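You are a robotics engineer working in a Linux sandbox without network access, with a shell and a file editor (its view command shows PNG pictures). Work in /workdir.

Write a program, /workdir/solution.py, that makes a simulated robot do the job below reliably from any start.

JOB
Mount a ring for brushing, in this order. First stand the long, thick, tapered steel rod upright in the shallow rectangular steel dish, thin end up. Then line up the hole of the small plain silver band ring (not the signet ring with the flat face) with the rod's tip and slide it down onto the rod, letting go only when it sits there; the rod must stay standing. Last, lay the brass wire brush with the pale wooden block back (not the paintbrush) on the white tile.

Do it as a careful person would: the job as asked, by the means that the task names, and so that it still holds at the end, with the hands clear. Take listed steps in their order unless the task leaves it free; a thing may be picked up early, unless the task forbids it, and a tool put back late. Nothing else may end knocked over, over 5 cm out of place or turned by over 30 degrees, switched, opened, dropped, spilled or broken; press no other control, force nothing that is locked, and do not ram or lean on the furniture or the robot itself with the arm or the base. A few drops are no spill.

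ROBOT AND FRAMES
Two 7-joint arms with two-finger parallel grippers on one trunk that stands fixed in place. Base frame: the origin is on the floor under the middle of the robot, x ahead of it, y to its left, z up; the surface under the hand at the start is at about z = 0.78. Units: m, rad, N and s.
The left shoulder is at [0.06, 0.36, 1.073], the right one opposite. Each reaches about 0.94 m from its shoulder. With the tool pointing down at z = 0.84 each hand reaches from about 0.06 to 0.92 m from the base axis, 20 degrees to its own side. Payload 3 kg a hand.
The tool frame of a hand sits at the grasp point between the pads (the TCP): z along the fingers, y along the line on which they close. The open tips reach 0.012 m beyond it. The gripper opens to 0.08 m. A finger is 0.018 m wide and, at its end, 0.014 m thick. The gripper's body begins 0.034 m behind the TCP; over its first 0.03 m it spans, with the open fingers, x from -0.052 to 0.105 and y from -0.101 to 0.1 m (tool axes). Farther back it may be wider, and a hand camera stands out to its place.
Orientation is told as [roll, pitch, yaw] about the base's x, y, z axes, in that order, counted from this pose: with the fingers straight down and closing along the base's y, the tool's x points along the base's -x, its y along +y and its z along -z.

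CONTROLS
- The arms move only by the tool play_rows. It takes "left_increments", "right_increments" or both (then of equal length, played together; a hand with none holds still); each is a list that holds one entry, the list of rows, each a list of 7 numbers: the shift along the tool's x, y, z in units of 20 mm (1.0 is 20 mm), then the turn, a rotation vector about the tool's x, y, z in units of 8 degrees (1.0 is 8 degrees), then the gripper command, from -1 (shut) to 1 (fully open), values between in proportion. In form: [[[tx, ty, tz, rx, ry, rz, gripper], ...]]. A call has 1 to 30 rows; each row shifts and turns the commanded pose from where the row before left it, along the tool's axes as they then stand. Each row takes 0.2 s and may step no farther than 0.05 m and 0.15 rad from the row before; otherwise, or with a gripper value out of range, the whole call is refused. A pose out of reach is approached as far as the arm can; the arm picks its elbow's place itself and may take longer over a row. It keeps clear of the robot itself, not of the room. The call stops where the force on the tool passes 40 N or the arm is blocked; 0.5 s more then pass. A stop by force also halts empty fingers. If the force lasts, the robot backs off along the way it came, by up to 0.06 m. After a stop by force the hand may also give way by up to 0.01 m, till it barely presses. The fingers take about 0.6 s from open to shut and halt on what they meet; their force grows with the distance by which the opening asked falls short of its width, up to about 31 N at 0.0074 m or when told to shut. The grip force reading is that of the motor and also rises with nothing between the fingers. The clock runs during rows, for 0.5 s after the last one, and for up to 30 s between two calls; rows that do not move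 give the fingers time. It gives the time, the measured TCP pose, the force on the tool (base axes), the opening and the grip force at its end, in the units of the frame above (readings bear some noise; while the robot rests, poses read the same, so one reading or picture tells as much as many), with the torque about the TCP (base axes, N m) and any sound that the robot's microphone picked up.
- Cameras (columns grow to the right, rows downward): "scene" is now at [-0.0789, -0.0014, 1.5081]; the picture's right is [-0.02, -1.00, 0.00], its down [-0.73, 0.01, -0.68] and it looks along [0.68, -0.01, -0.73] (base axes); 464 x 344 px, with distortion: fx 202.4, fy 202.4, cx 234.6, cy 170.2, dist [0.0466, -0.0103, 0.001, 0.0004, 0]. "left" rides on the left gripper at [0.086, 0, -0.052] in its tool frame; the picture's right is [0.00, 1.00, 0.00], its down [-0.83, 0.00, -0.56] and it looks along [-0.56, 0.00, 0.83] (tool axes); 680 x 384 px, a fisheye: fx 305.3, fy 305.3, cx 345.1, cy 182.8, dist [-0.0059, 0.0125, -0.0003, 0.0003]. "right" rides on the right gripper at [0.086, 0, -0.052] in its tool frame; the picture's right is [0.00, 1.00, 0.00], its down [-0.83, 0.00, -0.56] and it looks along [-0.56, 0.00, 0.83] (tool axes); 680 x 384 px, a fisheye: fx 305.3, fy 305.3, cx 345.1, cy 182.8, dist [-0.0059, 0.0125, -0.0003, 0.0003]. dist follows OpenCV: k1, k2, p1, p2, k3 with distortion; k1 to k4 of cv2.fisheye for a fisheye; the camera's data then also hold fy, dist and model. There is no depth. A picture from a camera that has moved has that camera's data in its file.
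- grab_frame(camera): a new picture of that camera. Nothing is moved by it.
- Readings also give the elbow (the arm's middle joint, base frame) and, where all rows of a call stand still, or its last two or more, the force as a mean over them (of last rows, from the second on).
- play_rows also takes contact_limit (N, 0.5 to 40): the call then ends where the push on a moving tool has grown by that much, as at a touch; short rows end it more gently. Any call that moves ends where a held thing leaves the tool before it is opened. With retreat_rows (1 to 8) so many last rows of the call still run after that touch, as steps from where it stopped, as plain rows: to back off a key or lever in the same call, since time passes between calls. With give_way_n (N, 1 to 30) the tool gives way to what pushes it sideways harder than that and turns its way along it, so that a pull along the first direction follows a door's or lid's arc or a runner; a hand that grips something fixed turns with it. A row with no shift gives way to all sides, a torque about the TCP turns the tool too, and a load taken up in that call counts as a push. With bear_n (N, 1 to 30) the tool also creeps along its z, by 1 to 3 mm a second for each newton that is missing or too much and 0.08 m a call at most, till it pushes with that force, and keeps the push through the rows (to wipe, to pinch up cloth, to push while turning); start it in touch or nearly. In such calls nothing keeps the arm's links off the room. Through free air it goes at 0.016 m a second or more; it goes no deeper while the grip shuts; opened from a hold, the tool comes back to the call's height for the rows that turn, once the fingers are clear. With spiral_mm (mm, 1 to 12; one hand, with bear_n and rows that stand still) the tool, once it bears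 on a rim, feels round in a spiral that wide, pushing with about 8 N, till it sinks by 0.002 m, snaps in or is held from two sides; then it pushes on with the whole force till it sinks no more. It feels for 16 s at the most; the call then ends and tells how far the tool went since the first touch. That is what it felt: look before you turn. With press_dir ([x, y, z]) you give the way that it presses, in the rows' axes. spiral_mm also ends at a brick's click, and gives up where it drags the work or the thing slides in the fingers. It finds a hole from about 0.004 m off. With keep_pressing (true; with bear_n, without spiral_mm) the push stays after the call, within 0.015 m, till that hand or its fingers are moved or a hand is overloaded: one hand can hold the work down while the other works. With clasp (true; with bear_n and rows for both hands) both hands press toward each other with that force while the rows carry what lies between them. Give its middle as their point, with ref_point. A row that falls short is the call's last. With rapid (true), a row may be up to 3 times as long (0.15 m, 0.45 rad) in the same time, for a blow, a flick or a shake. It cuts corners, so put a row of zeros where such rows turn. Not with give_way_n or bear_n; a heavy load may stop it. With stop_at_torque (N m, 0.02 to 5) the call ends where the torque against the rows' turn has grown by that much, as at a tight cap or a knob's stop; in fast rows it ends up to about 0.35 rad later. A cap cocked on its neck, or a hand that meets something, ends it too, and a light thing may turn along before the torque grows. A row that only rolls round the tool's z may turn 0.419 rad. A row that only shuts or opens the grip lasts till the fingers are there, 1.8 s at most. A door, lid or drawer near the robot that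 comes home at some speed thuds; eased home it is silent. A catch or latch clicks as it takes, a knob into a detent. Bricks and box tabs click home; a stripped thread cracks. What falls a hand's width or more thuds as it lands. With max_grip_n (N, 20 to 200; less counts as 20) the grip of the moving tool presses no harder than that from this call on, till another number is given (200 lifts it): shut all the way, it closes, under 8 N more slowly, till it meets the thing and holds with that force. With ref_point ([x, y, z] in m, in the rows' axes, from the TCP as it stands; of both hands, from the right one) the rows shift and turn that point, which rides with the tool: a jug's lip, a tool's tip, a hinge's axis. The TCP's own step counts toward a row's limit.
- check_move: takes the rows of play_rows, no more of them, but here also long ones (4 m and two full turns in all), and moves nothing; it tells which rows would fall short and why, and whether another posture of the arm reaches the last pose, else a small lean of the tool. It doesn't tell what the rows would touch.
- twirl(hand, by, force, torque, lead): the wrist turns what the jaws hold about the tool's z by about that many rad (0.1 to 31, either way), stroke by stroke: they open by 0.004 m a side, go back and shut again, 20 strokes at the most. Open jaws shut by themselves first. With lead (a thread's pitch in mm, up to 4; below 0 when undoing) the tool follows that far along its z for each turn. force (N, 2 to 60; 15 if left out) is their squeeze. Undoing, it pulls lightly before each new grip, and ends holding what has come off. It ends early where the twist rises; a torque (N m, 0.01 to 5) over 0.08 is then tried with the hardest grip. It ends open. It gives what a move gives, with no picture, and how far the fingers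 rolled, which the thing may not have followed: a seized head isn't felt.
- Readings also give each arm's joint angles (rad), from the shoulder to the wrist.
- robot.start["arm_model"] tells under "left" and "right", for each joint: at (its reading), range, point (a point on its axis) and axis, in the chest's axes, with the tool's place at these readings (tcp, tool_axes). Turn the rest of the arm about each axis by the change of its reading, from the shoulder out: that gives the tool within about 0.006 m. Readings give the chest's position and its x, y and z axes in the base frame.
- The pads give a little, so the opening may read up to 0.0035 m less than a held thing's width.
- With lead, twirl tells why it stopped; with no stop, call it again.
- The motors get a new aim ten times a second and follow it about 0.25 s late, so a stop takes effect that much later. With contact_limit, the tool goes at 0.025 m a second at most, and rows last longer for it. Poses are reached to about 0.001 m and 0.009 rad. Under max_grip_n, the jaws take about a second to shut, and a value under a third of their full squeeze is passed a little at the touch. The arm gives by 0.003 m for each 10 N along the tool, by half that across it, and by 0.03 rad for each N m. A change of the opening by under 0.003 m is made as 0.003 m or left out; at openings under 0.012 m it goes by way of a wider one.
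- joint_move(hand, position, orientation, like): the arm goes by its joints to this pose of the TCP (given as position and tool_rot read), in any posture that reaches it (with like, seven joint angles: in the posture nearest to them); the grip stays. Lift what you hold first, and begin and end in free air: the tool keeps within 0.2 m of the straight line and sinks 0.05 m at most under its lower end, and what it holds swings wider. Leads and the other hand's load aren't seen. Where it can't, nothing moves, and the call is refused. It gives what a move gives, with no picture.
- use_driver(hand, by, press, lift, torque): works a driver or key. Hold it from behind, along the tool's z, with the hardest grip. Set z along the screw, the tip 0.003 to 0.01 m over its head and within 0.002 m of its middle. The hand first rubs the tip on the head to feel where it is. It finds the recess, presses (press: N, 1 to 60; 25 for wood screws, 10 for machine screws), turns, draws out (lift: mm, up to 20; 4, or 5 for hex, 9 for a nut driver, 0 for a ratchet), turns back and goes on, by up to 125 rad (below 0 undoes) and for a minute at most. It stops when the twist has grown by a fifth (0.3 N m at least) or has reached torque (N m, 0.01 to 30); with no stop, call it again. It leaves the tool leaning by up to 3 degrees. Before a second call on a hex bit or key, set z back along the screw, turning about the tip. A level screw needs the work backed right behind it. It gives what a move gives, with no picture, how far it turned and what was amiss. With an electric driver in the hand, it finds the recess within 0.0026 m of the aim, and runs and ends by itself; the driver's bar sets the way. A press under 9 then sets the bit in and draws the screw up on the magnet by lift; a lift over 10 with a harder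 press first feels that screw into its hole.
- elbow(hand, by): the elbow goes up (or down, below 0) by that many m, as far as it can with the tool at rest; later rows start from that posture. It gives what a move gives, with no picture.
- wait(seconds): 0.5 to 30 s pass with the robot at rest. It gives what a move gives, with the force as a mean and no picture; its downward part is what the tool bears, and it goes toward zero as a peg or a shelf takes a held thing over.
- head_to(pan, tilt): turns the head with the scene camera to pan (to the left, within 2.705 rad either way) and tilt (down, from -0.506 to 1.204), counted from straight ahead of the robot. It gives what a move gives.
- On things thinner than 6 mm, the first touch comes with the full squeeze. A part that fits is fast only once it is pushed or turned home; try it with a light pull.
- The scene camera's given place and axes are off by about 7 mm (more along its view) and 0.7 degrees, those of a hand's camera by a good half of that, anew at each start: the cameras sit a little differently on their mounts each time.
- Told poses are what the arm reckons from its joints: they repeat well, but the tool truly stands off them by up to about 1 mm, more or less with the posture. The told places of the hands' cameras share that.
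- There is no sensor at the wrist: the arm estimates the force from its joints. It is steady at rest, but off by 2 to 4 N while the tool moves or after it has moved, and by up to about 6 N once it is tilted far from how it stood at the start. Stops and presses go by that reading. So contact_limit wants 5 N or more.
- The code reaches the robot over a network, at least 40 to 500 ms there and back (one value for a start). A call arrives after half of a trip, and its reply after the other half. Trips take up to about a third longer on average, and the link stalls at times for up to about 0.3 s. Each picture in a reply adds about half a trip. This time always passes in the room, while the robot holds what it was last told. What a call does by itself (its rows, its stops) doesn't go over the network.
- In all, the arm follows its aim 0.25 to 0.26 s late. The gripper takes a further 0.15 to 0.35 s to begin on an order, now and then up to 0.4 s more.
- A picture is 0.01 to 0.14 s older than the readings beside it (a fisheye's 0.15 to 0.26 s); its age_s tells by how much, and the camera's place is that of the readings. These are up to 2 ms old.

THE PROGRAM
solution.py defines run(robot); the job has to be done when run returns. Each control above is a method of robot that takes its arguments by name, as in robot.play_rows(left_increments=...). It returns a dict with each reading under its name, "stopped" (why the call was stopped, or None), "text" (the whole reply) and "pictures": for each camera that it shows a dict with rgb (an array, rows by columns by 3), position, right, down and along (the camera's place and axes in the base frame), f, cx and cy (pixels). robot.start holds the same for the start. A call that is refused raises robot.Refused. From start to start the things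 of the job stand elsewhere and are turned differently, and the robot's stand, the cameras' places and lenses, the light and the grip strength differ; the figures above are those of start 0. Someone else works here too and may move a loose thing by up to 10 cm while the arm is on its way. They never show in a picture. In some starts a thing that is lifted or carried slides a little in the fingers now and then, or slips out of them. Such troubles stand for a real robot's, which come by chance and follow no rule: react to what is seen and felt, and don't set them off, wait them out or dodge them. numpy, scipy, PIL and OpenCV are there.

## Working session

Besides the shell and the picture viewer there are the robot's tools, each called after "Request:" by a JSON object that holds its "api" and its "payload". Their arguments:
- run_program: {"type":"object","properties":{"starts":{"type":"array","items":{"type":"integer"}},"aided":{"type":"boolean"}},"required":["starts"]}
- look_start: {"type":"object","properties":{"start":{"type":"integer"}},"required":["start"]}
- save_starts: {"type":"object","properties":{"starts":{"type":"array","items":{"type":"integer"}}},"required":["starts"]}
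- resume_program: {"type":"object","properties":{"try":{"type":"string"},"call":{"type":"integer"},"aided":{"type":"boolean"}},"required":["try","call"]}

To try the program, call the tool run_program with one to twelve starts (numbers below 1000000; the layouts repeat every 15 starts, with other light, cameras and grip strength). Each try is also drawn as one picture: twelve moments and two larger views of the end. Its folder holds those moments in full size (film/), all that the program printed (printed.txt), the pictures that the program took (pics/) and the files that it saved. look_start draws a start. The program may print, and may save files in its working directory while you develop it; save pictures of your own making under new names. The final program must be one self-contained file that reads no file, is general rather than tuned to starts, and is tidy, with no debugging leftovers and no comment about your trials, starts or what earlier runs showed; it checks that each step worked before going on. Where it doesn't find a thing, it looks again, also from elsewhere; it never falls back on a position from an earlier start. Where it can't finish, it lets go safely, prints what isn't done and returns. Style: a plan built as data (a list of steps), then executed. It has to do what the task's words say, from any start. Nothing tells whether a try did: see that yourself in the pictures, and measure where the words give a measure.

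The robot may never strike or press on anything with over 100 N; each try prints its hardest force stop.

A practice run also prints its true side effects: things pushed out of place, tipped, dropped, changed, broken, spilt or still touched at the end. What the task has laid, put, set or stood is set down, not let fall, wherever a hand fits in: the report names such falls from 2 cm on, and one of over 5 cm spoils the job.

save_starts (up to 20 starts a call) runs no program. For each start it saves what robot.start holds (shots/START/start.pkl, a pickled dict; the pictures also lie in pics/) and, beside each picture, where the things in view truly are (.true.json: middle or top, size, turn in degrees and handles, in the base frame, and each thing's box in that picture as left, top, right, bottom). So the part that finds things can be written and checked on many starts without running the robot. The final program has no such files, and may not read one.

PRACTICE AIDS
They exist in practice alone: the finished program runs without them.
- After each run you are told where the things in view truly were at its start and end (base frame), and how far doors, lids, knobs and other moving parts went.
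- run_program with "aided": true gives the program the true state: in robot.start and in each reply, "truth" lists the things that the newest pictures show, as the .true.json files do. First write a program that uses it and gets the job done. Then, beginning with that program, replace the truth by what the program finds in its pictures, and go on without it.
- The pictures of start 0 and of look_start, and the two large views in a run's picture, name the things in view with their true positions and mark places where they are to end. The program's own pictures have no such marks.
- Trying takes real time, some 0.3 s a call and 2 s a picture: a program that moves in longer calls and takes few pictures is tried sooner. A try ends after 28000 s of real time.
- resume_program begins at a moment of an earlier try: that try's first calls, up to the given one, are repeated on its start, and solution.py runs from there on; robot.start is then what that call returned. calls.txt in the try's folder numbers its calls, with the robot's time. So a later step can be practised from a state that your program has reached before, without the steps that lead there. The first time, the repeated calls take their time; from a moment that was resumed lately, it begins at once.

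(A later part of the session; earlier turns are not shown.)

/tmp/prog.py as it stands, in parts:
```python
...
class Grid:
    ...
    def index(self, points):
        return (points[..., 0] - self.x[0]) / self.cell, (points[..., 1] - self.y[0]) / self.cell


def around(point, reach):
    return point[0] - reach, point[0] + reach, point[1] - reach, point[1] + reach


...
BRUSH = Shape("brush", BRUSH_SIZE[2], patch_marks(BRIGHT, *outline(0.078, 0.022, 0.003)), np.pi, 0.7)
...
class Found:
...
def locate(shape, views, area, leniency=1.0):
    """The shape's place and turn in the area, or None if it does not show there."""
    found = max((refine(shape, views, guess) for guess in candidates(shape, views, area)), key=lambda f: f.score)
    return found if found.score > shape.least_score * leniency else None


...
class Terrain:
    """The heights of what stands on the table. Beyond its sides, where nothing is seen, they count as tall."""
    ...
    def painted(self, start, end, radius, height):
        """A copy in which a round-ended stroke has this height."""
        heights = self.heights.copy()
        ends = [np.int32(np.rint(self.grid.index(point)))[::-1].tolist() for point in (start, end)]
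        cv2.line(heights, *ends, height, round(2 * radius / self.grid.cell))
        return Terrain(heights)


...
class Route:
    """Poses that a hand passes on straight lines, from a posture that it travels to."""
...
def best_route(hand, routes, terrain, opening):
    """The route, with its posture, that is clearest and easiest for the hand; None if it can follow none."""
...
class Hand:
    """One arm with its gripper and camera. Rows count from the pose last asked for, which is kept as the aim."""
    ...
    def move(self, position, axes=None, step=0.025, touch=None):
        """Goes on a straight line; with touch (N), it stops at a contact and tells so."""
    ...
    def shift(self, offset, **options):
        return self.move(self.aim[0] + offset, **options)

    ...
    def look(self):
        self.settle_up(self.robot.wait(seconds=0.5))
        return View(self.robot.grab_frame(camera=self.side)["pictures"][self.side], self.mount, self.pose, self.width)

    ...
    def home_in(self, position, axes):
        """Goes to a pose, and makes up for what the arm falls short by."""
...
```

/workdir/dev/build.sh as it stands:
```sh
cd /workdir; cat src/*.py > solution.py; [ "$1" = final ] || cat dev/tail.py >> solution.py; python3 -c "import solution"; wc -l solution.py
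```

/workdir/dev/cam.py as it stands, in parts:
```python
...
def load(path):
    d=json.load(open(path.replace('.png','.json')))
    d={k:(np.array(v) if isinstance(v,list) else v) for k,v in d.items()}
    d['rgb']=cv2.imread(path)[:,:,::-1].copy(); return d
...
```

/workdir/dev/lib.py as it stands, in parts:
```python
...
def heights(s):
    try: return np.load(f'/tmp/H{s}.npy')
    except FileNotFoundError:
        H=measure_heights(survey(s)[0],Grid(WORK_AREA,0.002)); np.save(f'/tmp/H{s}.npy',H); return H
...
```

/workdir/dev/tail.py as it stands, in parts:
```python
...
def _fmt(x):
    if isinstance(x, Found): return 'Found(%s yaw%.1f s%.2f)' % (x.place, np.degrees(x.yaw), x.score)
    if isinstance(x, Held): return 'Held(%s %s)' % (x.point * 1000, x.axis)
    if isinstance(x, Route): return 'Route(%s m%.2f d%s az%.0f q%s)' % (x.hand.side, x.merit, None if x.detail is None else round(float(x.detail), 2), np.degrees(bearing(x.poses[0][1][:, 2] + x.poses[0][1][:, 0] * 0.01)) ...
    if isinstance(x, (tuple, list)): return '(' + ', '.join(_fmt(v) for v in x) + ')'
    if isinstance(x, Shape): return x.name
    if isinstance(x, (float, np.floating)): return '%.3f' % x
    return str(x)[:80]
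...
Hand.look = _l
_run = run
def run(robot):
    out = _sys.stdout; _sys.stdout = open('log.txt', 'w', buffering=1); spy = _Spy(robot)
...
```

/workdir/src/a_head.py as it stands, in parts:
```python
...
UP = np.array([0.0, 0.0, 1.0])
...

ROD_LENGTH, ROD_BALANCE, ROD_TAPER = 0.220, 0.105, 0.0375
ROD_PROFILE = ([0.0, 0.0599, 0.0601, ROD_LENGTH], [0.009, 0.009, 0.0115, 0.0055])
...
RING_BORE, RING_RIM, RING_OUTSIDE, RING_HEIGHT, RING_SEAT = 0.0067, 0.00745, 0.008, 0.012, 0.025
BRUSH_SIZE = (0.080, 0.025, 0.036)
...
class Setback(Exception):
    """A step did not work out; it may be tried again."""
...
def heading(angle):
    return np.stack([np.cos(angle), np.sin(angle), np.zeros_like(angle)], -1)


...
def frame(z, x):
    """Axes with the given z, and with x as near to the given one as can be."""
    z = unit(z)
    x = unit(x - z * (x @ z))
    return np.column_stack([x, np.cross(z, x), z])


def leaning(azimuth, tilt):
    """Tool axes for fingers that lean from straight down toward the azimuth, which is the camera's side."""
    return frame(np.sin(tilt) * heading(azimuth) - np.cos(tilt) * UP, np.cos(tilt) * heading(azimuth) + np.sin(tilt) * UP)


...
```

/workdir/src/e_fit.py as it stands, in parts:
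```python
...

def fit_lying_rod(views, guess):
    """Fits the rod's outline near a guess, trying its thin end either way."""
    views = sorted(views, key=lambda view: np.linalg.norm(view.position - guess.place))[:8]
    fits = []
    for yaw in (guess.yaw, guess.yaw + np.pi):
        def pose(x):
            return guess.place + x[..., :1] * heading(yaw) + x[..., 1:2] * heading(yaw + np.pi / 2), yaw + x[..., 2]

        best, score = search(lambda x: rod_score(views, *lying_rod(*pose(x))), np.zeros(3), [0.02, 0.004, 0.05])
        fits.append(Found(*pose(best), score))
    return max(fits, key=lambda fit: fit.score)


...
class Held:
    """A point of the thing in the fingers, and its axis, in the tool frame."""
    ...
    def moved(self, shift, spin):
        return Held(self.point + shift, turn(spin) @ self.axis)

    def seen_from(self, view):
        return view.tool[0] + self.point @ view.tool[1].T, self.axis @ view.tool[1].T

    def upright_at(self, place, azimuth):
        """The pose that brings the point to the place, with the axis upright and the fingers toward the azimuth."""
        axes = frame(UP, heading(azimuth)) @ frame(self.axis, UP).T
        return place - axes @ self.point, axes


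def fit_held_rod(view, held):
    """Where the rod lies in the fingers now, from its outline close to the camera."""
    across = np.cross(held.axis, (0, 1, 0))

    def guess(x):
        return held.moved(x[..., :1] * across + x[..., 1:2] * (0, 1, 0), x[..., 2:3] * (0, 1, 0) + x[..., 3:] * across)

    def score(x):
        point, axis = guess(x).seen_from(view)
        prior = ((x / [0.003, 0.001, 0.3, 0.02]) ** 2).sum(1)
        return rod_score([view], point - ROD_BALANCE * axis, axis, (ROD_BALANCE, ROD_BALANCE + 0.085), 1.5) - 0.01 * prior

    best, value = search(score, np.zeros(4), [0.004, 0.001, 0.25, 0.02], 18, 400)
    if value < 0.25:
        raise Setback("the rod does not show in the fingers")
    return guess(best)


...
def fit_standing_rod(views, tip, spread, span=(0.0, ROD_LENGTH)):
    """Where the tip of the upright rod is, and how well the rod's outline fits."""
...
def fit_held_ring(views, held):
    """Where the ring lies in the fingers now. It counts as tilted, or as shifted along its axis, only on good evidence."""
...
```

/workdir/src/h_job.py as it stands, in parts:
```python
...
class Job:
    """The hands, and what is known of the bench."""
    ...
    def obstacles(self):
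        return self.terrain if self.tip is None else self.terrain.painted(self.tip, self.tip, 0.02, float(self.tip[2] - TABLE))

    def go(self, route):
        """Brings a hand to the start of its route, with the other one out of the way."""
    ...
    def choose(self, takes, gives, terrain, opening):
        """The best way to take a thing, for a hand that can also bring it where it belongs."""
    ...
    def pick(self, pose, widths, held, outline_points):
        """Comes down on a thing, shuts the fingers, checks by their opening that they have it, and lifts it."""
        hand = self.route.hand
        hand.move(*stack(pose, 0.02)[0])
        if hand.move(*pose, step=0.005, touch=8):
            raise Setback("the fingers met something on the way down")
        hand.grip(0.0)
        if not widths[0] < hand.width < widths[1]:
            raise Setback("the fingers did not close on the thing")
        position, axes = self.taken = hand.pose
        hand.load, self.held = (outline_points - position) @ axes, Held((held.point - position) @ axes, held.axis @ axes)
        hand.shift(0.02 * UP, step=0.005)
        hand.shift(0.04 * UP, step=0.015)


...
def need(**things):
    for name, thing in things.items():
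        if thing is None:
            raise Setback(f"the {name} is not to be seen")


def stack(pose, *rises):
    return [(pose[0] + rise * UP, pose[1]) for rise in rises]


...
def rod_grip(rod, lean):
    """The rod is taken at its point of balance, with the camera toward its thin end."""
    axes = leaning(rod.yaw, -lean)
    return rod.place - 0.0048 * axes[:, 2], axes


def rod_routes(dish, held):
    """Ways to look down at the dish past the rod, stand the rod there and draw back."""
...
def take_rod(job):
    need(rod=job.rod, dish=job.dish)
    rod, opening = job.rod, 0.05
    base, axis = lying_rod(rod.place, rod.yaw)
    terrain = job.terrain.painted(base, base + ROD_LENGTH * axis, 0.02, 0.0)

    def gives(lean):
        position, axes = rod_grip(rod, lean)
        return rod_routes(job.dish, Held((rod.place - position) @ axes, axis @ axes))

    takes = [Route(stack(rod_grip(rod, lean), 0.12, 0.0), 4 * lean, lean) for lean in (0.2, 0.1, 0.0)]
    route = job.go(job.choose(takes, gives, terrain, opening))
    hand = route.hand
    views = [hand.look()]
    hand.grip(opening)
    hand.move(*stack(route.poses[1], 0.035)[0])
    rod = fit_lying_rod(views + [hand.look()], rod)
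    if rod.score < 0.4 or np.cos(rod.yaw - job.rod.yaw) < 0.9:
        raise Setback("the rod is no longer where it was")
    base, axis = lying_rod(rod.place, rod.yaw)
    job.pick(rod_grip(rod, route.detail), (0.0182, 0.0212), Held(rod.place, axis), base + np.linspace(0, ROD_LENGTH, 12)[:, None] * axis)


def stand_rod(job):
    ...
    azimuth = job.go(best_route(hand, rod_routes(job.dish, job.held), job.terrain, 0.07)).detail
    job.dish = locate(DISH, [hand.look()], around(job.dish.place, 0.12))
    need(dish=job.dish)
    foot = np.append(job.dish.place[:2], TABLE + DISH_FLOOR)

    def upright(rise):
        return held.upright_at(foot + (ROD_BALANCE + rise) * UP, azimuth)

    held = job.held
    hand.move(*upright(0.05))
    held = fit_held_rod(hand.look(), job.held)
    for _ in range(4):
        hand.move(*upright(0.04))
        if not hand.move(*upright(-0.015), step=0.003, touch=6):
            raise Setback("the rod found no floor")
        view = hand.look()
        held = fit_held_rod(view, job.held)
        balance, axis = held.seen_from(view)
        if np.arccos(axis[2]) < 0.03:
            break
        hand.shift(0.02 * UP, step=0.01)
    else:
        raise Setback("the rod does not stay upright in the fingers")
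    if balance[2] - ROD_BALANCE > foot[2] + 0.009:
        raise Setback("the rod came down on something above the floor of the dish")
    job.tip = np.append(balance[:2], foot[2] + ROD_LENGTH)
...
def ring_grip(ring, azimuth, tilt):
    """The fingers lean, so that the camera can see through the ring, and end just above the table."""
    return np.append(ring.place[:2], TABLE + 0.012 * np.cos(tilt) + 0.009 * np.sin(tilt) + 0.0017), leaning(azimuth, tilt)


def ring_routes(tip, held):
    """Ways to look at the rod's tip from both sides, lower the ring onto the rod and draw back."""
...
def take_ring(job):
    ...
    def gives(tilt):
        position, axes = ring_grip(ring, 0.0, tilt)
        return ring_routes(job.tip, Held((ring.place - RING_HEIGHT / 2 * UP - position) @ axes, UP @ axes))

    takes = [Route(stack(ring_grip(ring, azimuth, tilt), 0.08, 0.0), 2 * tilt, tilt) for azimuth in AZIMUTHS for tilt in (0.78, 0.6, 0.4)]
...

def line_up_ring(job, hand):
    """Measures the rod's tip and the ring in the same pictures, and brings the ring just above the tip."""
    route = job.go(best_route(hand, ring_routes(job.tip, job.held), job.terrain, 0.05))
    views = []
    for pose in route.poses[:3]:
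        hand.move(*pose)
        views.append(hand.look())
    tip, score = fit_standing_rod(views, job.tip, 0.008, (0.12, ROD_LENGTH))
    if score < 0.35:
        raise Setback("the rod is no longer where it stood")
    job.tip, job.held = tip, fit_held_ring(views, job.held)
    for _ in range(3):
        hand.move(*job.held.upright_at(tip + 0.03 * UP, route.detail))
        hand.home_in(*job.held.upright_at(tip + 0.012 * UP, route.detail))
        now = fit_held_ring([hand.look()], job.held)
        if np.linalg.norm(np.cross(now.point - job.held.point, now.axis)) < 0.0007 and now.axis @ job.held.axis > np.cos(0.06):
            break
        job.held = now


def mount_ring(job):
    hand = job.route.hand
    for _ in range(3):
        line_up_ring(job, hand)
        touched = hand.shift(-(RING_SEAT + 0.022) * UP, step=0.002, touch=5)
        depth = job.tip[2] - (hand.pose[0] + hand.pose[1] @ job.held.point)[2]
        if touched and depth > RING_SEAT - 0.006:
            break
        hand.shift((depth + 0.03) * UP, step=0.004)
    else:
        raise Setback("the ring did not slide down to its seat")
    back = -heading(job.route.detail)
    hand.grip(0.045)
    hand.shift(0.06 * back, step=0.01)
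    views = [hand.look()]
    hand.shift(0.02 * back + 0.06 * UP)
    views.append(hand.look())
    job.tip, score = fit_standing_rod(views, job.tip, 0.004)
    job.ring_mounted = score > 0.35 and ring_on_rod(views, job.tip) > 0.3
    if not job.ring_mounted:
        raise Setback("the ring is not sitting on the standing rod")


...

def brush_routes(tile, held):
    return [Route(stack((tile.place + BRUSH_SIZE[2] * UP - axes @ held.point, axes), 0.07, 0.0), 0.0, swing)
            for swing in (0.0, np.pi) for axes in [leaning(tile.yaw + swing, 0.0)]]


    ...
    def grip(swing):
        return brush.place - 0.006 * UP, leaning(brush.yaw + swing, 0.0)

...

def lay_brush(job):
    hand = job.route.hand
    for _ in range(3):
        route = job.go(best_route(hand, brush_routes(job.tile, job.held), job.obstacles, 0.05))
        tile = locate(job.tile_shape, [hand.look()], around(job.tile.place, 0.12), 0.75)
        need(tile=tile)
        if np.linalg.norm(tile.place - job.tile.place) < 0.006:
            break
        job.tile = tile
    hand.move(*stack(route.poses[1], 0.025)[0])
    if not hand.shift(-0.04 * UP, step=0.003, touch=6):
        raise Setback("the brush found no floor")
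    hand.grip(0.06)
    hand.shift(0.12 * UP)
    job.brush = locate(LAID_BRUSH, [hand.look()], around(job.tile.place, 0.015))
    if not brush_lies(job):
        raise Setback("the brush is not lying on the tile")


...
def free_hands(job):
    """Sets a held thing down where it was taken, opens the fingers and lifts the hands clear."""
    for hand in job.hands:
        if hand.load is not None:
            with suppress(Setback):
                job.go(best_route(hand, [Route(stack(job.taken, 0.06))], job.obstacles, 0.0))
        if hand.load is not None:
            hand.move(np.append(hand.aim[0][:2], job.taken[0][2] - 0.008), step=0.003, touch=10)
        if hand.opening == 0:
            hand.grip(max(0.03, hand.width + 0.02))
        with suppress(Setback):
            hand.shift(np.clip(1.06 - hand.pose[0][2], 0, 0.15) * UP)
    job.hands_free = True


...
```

```bash
cd /workdir; python3 - <<'E'
s=open('/workdir/src/h_job.py').read()
old=s[s.index("def line_up_ring"):s.index("    back = -heading(job.route.detail)")]
new='''def line_up_ring(job, hand, ahead):
    """Measures the rod's tip and the ring in the same pictures, and brings the ring just above the tip, or that much ahead of it."""
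    route = job.go(best_route(hand, ring_routes(job.tip, job.held), job.terrain, 0.05))
    views = []
    for pose in route.poses[:3]:
        hand.move(*pose)
        views.append(hand.look())
    tip, score = fit_standing_rod(views, job.tip, 0.008, (0.12, ROD_LENGTH))
    if score < 0.35:
        raise Setback("the rod is no longer where it stood")
    job.tip, job.held = tip, fit_held_ring(views, job.held)
    above = tip + ahead * heading(route.detail)
    hand.move(*job.held.upright_at(above + 0.03 * UP, route.detail))
    hand.home_in(*job.held.upright_at(above + 0.012 * UP, route.detail))


def mount_ring(job):
    hand = job.route.hand
    for ahead in (0.0, 0.0, 0.0012, -0.0012):
        line_up_ring(job, hand, ahead)
        touched = hand.shift(-(RING_SEAT + 0.02) * UP, step=0.0015, touch=5)
        depth = job.tip[2] - (hand.pose[0] + hand.pose[1] @ job.held.point)[2]
        if touched and depth > RING_SEAT - 0.006:
            break
        hand.shift((depth + 0.03) * UP, step=0.004)
    else:
        raise Setback("the ring did not slide down to its seat")
'''
s=s.replace(old,new)
s=s.replace("rod = fit_lying_rod(views + [hand.look()], rod)","rod = fit_lying_rod(views + [hand.look()], rod, 0.0)")
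s=s.replace('''    held = job.held
    hand.move(*upright(0.05))
    held = fit_held_rod(hand.look(), job.held)
    for _ in range(4):
        hand.move(*upright(0.04))
        if not hand.move(*upright(-0.015), step=0.003, touch=6):
            raise Setback("the rod found no floor")
        view = hand.look()
        held = fit_held_rod(view, job.held)
''','''    held = job.held
    hand.move(*upright(0.055))
    held = fit_held_rod(hand.look(), job.held, hand.width)
    for _ in range(4):
        hand.move(*upright(0.03))
        if not hand.move(*upright(-0.012), step=0.0015, touch=6):
            raise Setback("the rod found no floor")
        view = hand.look()
        held = fit_held_rod(view, job.held, hand.width)
''')
s=s.replace("hand.move(*stack(route.poses[1], 0.025)[0])\n    if not hand.shift(-0.04 * UP, step=0.003, touch=6):","hand.move(*stack(route.poses[1], 0.03)[0])\n    if not hand.shift(-0.042 * UP, step=0.0014, touch=6):")
s=s.replace("step=0.003, touch=10)","step=0.0015, touch=10)").replace("if hand.move(*pose, step=0.005, touch=8):","if hand.move(*pose, step=0.002, touch=8):")
open('/workdir/src/h_job.py','w').write(s)
s=open('/workdir/src/e_fit.py').read()
s=s.replace('''def fit_lying_rod(views, guess):
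    """Fits the rod's outline near a guess, trying its thin end either way."""''','''def fit_lying_rod(views, guess, lengthwise=0.02):
    """Fits the rod's outline near a guess, moving it lengthwise by about so much, and trying its thin end either way."""''')
s=s.replace("np.zeros(3), [0.02, 0.004, 0.05])","np.zeros(3), [lengthwise, 0.004, 0.05])")
s=s.replace('''def fit_held_rod(view, held):
    """Where the rod lies in the fingers now, from its outline close to the camera."""
    across = np.cross(held.axis, (0, 1, 0))

    def guess(x):
        return held.moved(x[..., :1] * across + x[..., 1:2] * (0, 1, 0), x[..., 2:3] * (0, 1, 0) + x[..., 3:] * across)
''','''def fit_held_rod(view, held, width):
    """Where the rod lies in the fingers now: lengthwise by its width between them, otherwise by its outline close to the camera."""
    across = np.cross(held.axis, (0, 1, 0))

    def guess(x):
        gripped = held.moved(x[..., :1] * across + x[..., 1:2] * (0, 1, 0), x[..., 2:3] * (0, 1, 0) + x[..., 3:] * across)
        return Held(gripped.point + gripped.axis * (width - ROD_GRIP_WIDTH) / (2 * ROD_TAPER), gripped.axis)
''')
open('/workdir/src/e_fit.py','w').write(s)
s=open('/workdir/src/a_head.py').read()
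s=s.replace("ROD_LENGTH, ROD_BALANCE, ROD_TAPER = 0.220, 0.105, 0.0375","ROD_LENGTH, ROD_BALANCE, ROD_TAPER, ROD_GRIP_WIDTH = 0.220, 0.105, 0.0375, 0.0197")
open('/workdir/src/a_head.py','w').write(s)
s=open('/workdir/dev/tail.py').read()
s=s.replace("_run = run\n","""_home = Hand.home_in
def _h(self, *a):
    _home(self, *a)
    if self.robot.start.get('truth'):
        tr = {t['name']: t for t in self.robot.grab_frame(camera=self.side)['truth']}
        r, m = tr.get('plain band ring'), tr.get('ring mandrel')
        if r and m: print('  ALIGN', (np.array(r['centre']) - m['centre'])[:2] * 1000, 'tilt', r.get('tilt'), 'resid', (a[0] - self.pose[0]) * 1000)
Hand.home_in = _h
_run = run
""")
open('/workdir/dev/tail.py','w').write(s)
E
sh dev/build.sh; cat > /tmp/t.py <<'E'
import sys; sys.path.insert(0,'/workdir/dev')
from rl import *
class R: start=pickle.load(open('/workdir/shots/1/start.pkl','rb'))
job=Job(R); job.terrain=Terrain(heights(16))
tile=Found(np.array([0.299,0.147,0.786]),0.07,1); brush=Found(np.array([0.242,-0.2235,0.816]),0.27,1)
half = BRUSH_SIZE[0] / 2 * heading(brush.yaw)
terrain = job.obstacles.painted(brush.place - 0.75 * half, brush.place + 0.75 * half, 0.024, 0.0)
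for h in job.hands:
    for sw in (0,np.pi):
        r=best_route(h,[Route(stack((brush.place - 0.006 * UP, leaning(brush.yaw + sw, 0.0)),0.08,0))],terrain,0.05)
        print(h.side,'take',sw,r and (r.merit,r.posture))
    for rt in brush_routes(tile,Held(-0.006*UP,UP)):
        r=best_route(h,[rt],job.terrain,0.05); print(h.side,'give',rt.detail,r and (r.merit,r.posture))
    print(h.arm.low,h.arm.high,h.arm.columns)
E
ls shots | head -30 | tr '\n' ' '; python3 /tmp/t.py
```

```text
1370 solution.py
0 1 10 11 12 13 14 2 3 4 5 6 7 8 9 right take 0 None
right take 3.141592653589793 None
right give 0.0 (np.float64(-0.1360764733622017), array([ 0.9876,  0.3122,  0.1419,  2.1829, -0.0718,  0.6507, -2.0318]))
right give 3.141592653589793 (np.float64(-0.09425913937668601), array([ 1.1004,  0.3093,  0.0296,  2.1831, -0.015 ,  0.6494,  1.0704]))
[-2.8623 -1.7279 -2.8623  0.1047 -2.8623 -0.576  -3.6477] [2.8623 1.7279 2.8623 3.0369 2.8623 3.1241 2.0769] [[ 0.0598 -0.36    1.073 ]
 [ 0.06    0.36    1.073 ]
 [-0.1001 -0.      1.073 ]]
left take 0 (np.float64(-0.33962718780186874), array([ 1.1364,  0.4272,  0.1372,  1.9848, -0.0845,  0.735 , -1.5472]))
left take 3.141592653589793 (np.float64(-0.3320446703616428), array([ 1.3315,  0.4242, -0.0657,  1.9854,  0.0405,  0.7333,  1.5117]))
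left give 0.0 (np.float64(-1.3650275625498143), array([ 0.1902, -0.3507,  0.6605,  2.9569,  0.4475,  0.509 , -2.6477]))
left give 3.141592653589793 (np.float64(-0.7492788831643222), array([-0.2797, -0.644 ,  1.2419,  2.8984,  0.9804,  0.7533,  0.1302]))
[-2.8623 -1.7279 -2.8623  0.1047 -2.8623 -0.576  -3.6477] [2.8623 1.7279 2.8623 3.0369 2.8623 3.1241 2.0769] [[ 0.0598 -0.36    1.073 ]
 [ 0.06    0.36    1.073 ]
 [-0.1001 -0.      1.073 ]]
```

```bash
cd /workdir; python3 - <<'E'
s=open('/workdir/src/e_fit.py').read()
s=s.replace("axes = frame(UP, heading(azimuth)) @ frame(self.axis, UP).T","axes = frame(UP, heading(azimuth - np.pi / 2)) @ frame(self.axis, np.array([0.0, 1.0, 0.0])).T")
s=s.replace('''    def seen_from(self, view):''','''    def gripped_at(self, pose):
        """From the base frame into that of the tool at this pose."""
        return Held((self.point - pose[0]) @ pose[1], self.axis @ pose[1])

    def seen_from(self, view):''')
open('/workdir/src/e_fit.py','w').write(s)
s=open('/workdir/src/h_job.py').read()
s=s.replace('''        position, axes = self.taken = hand.pose
        hand.load, self.held = (outline_points - position) @ axes, Held((held.point - position) @ axes, held.axis @ axes)
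''','''        self.taken, self.held = hand.pose, held.gripped_at(hand.pose)
        hand.load = (outline_points - hand.pose[0]) @ hand.pose[1]
''')
s=s.replace('''        position, axes = rod_grip(rod, lean)
        return rod_routes(job.dish, Held((rod.place - position) @ axes, axis @ axes))
''','''        return rod_routes(job.dish, Held(rod.place, axis).gripped_at(rod_grip(rod, lean)))
''')
s=s.replace('''        position, axes = ring_grip(ring, 0.0, tilt)
        return ring_routes(job.tip, Held((ring.place - RING_HEIGHT / 2 * UP - position) @ axes, UP @ axes))
''','''        return ring_routes(job.tip, Held(ring.place - RING_HEIGHT / 2 * UP, UP).gripped_at(ring_grip(ring, 0.0, tilt)))
''')
old=s[s.index("def brush_routes"):s.index("def lay_brush")]
new='''def brush_grip(brush, swing, tilt):
    return brush.place - 0.007 * UP, leaning(brush.yaw + swing, tilt)


def brush_routes(tile, held):
    return [Route(stack(held.upright_at(tile.place + BRUSH_SIZE[2] * UP, tile.yaw + swing), 0.08, 0.0)) for swing in (0.0, np.pi)]


def take_brush(job):
    need(brush=job.brush, tile=job.tile)
    brush, opening = job.brush, 0.05
    half = BRUSH_SIZE[0] / 2 * heading(brush.yaw)
    terrain = job.obstacles.painted(brush.place - 0.75 * half, brush.place + 0.75 * half, 0.024, 0.0)

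    def gives(way):
        return brush_routes(job.tile, Held(brush.place, UP).gripped_at(brush_grip(brush, *way)))

    takes = [Route(stack(brush_grip(brush, swing, tilt), 0.08, 0.0), 0.0, (swing, tilt)) for swing in (0.0, np.pi) for tilt in (0.0, 0.25, 0.5)]
    route = job.go(job.choose(takes, gives, terrain, opening))
    hand = route.hand
    hand.grip(opening)
    hand.shift(-0.03 * UP)
    brush = locate(BRUSH, [hand.look()], around(brush.place, 0.01), 0.45)
    need(brush=brush)
    brush.yaw += np.pi * (np.cos(brush.yaw - job.brush.yaw) < 0)
    job.pick(brush_grip(brush, *route.detail), (0.018, 0.028), Held(brush.place, UP), brush.place - BRUSH_SIZE[2] * UP + np.outer((-1, 0, 1), half))


'''
s=s.replace(old,new)
open('/workdir/src/h_job.py','w').write(s)
s=open('/workdir/dev/tail.py').read()
s=s.replace("round(float(x.detail), 2)","np.round(x.detail, 2)")
open('/workdir/dev/tail.py','w').write(s)
E
sh dev/build.sh; cat > dev/sm.sh <<'E'
# summary of runs: sh dev/sm.sh 016
for d in /workdir/runs/$1_start*; do echo "== $(basename $d)"; grep -E "^[A-Z]|STOP|SETB|REFUSED|ALIGN|go |Error|score|ring_on|fit_stand|None" $d/log.txt | sed -e 's/play_rows stopped in row/row/; s/the force on the tool changed by as much as was asked; the[a-z ]*/touch /' | cut -c1-${2:-150}; done
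E
```

```text
1375 solution.py
```

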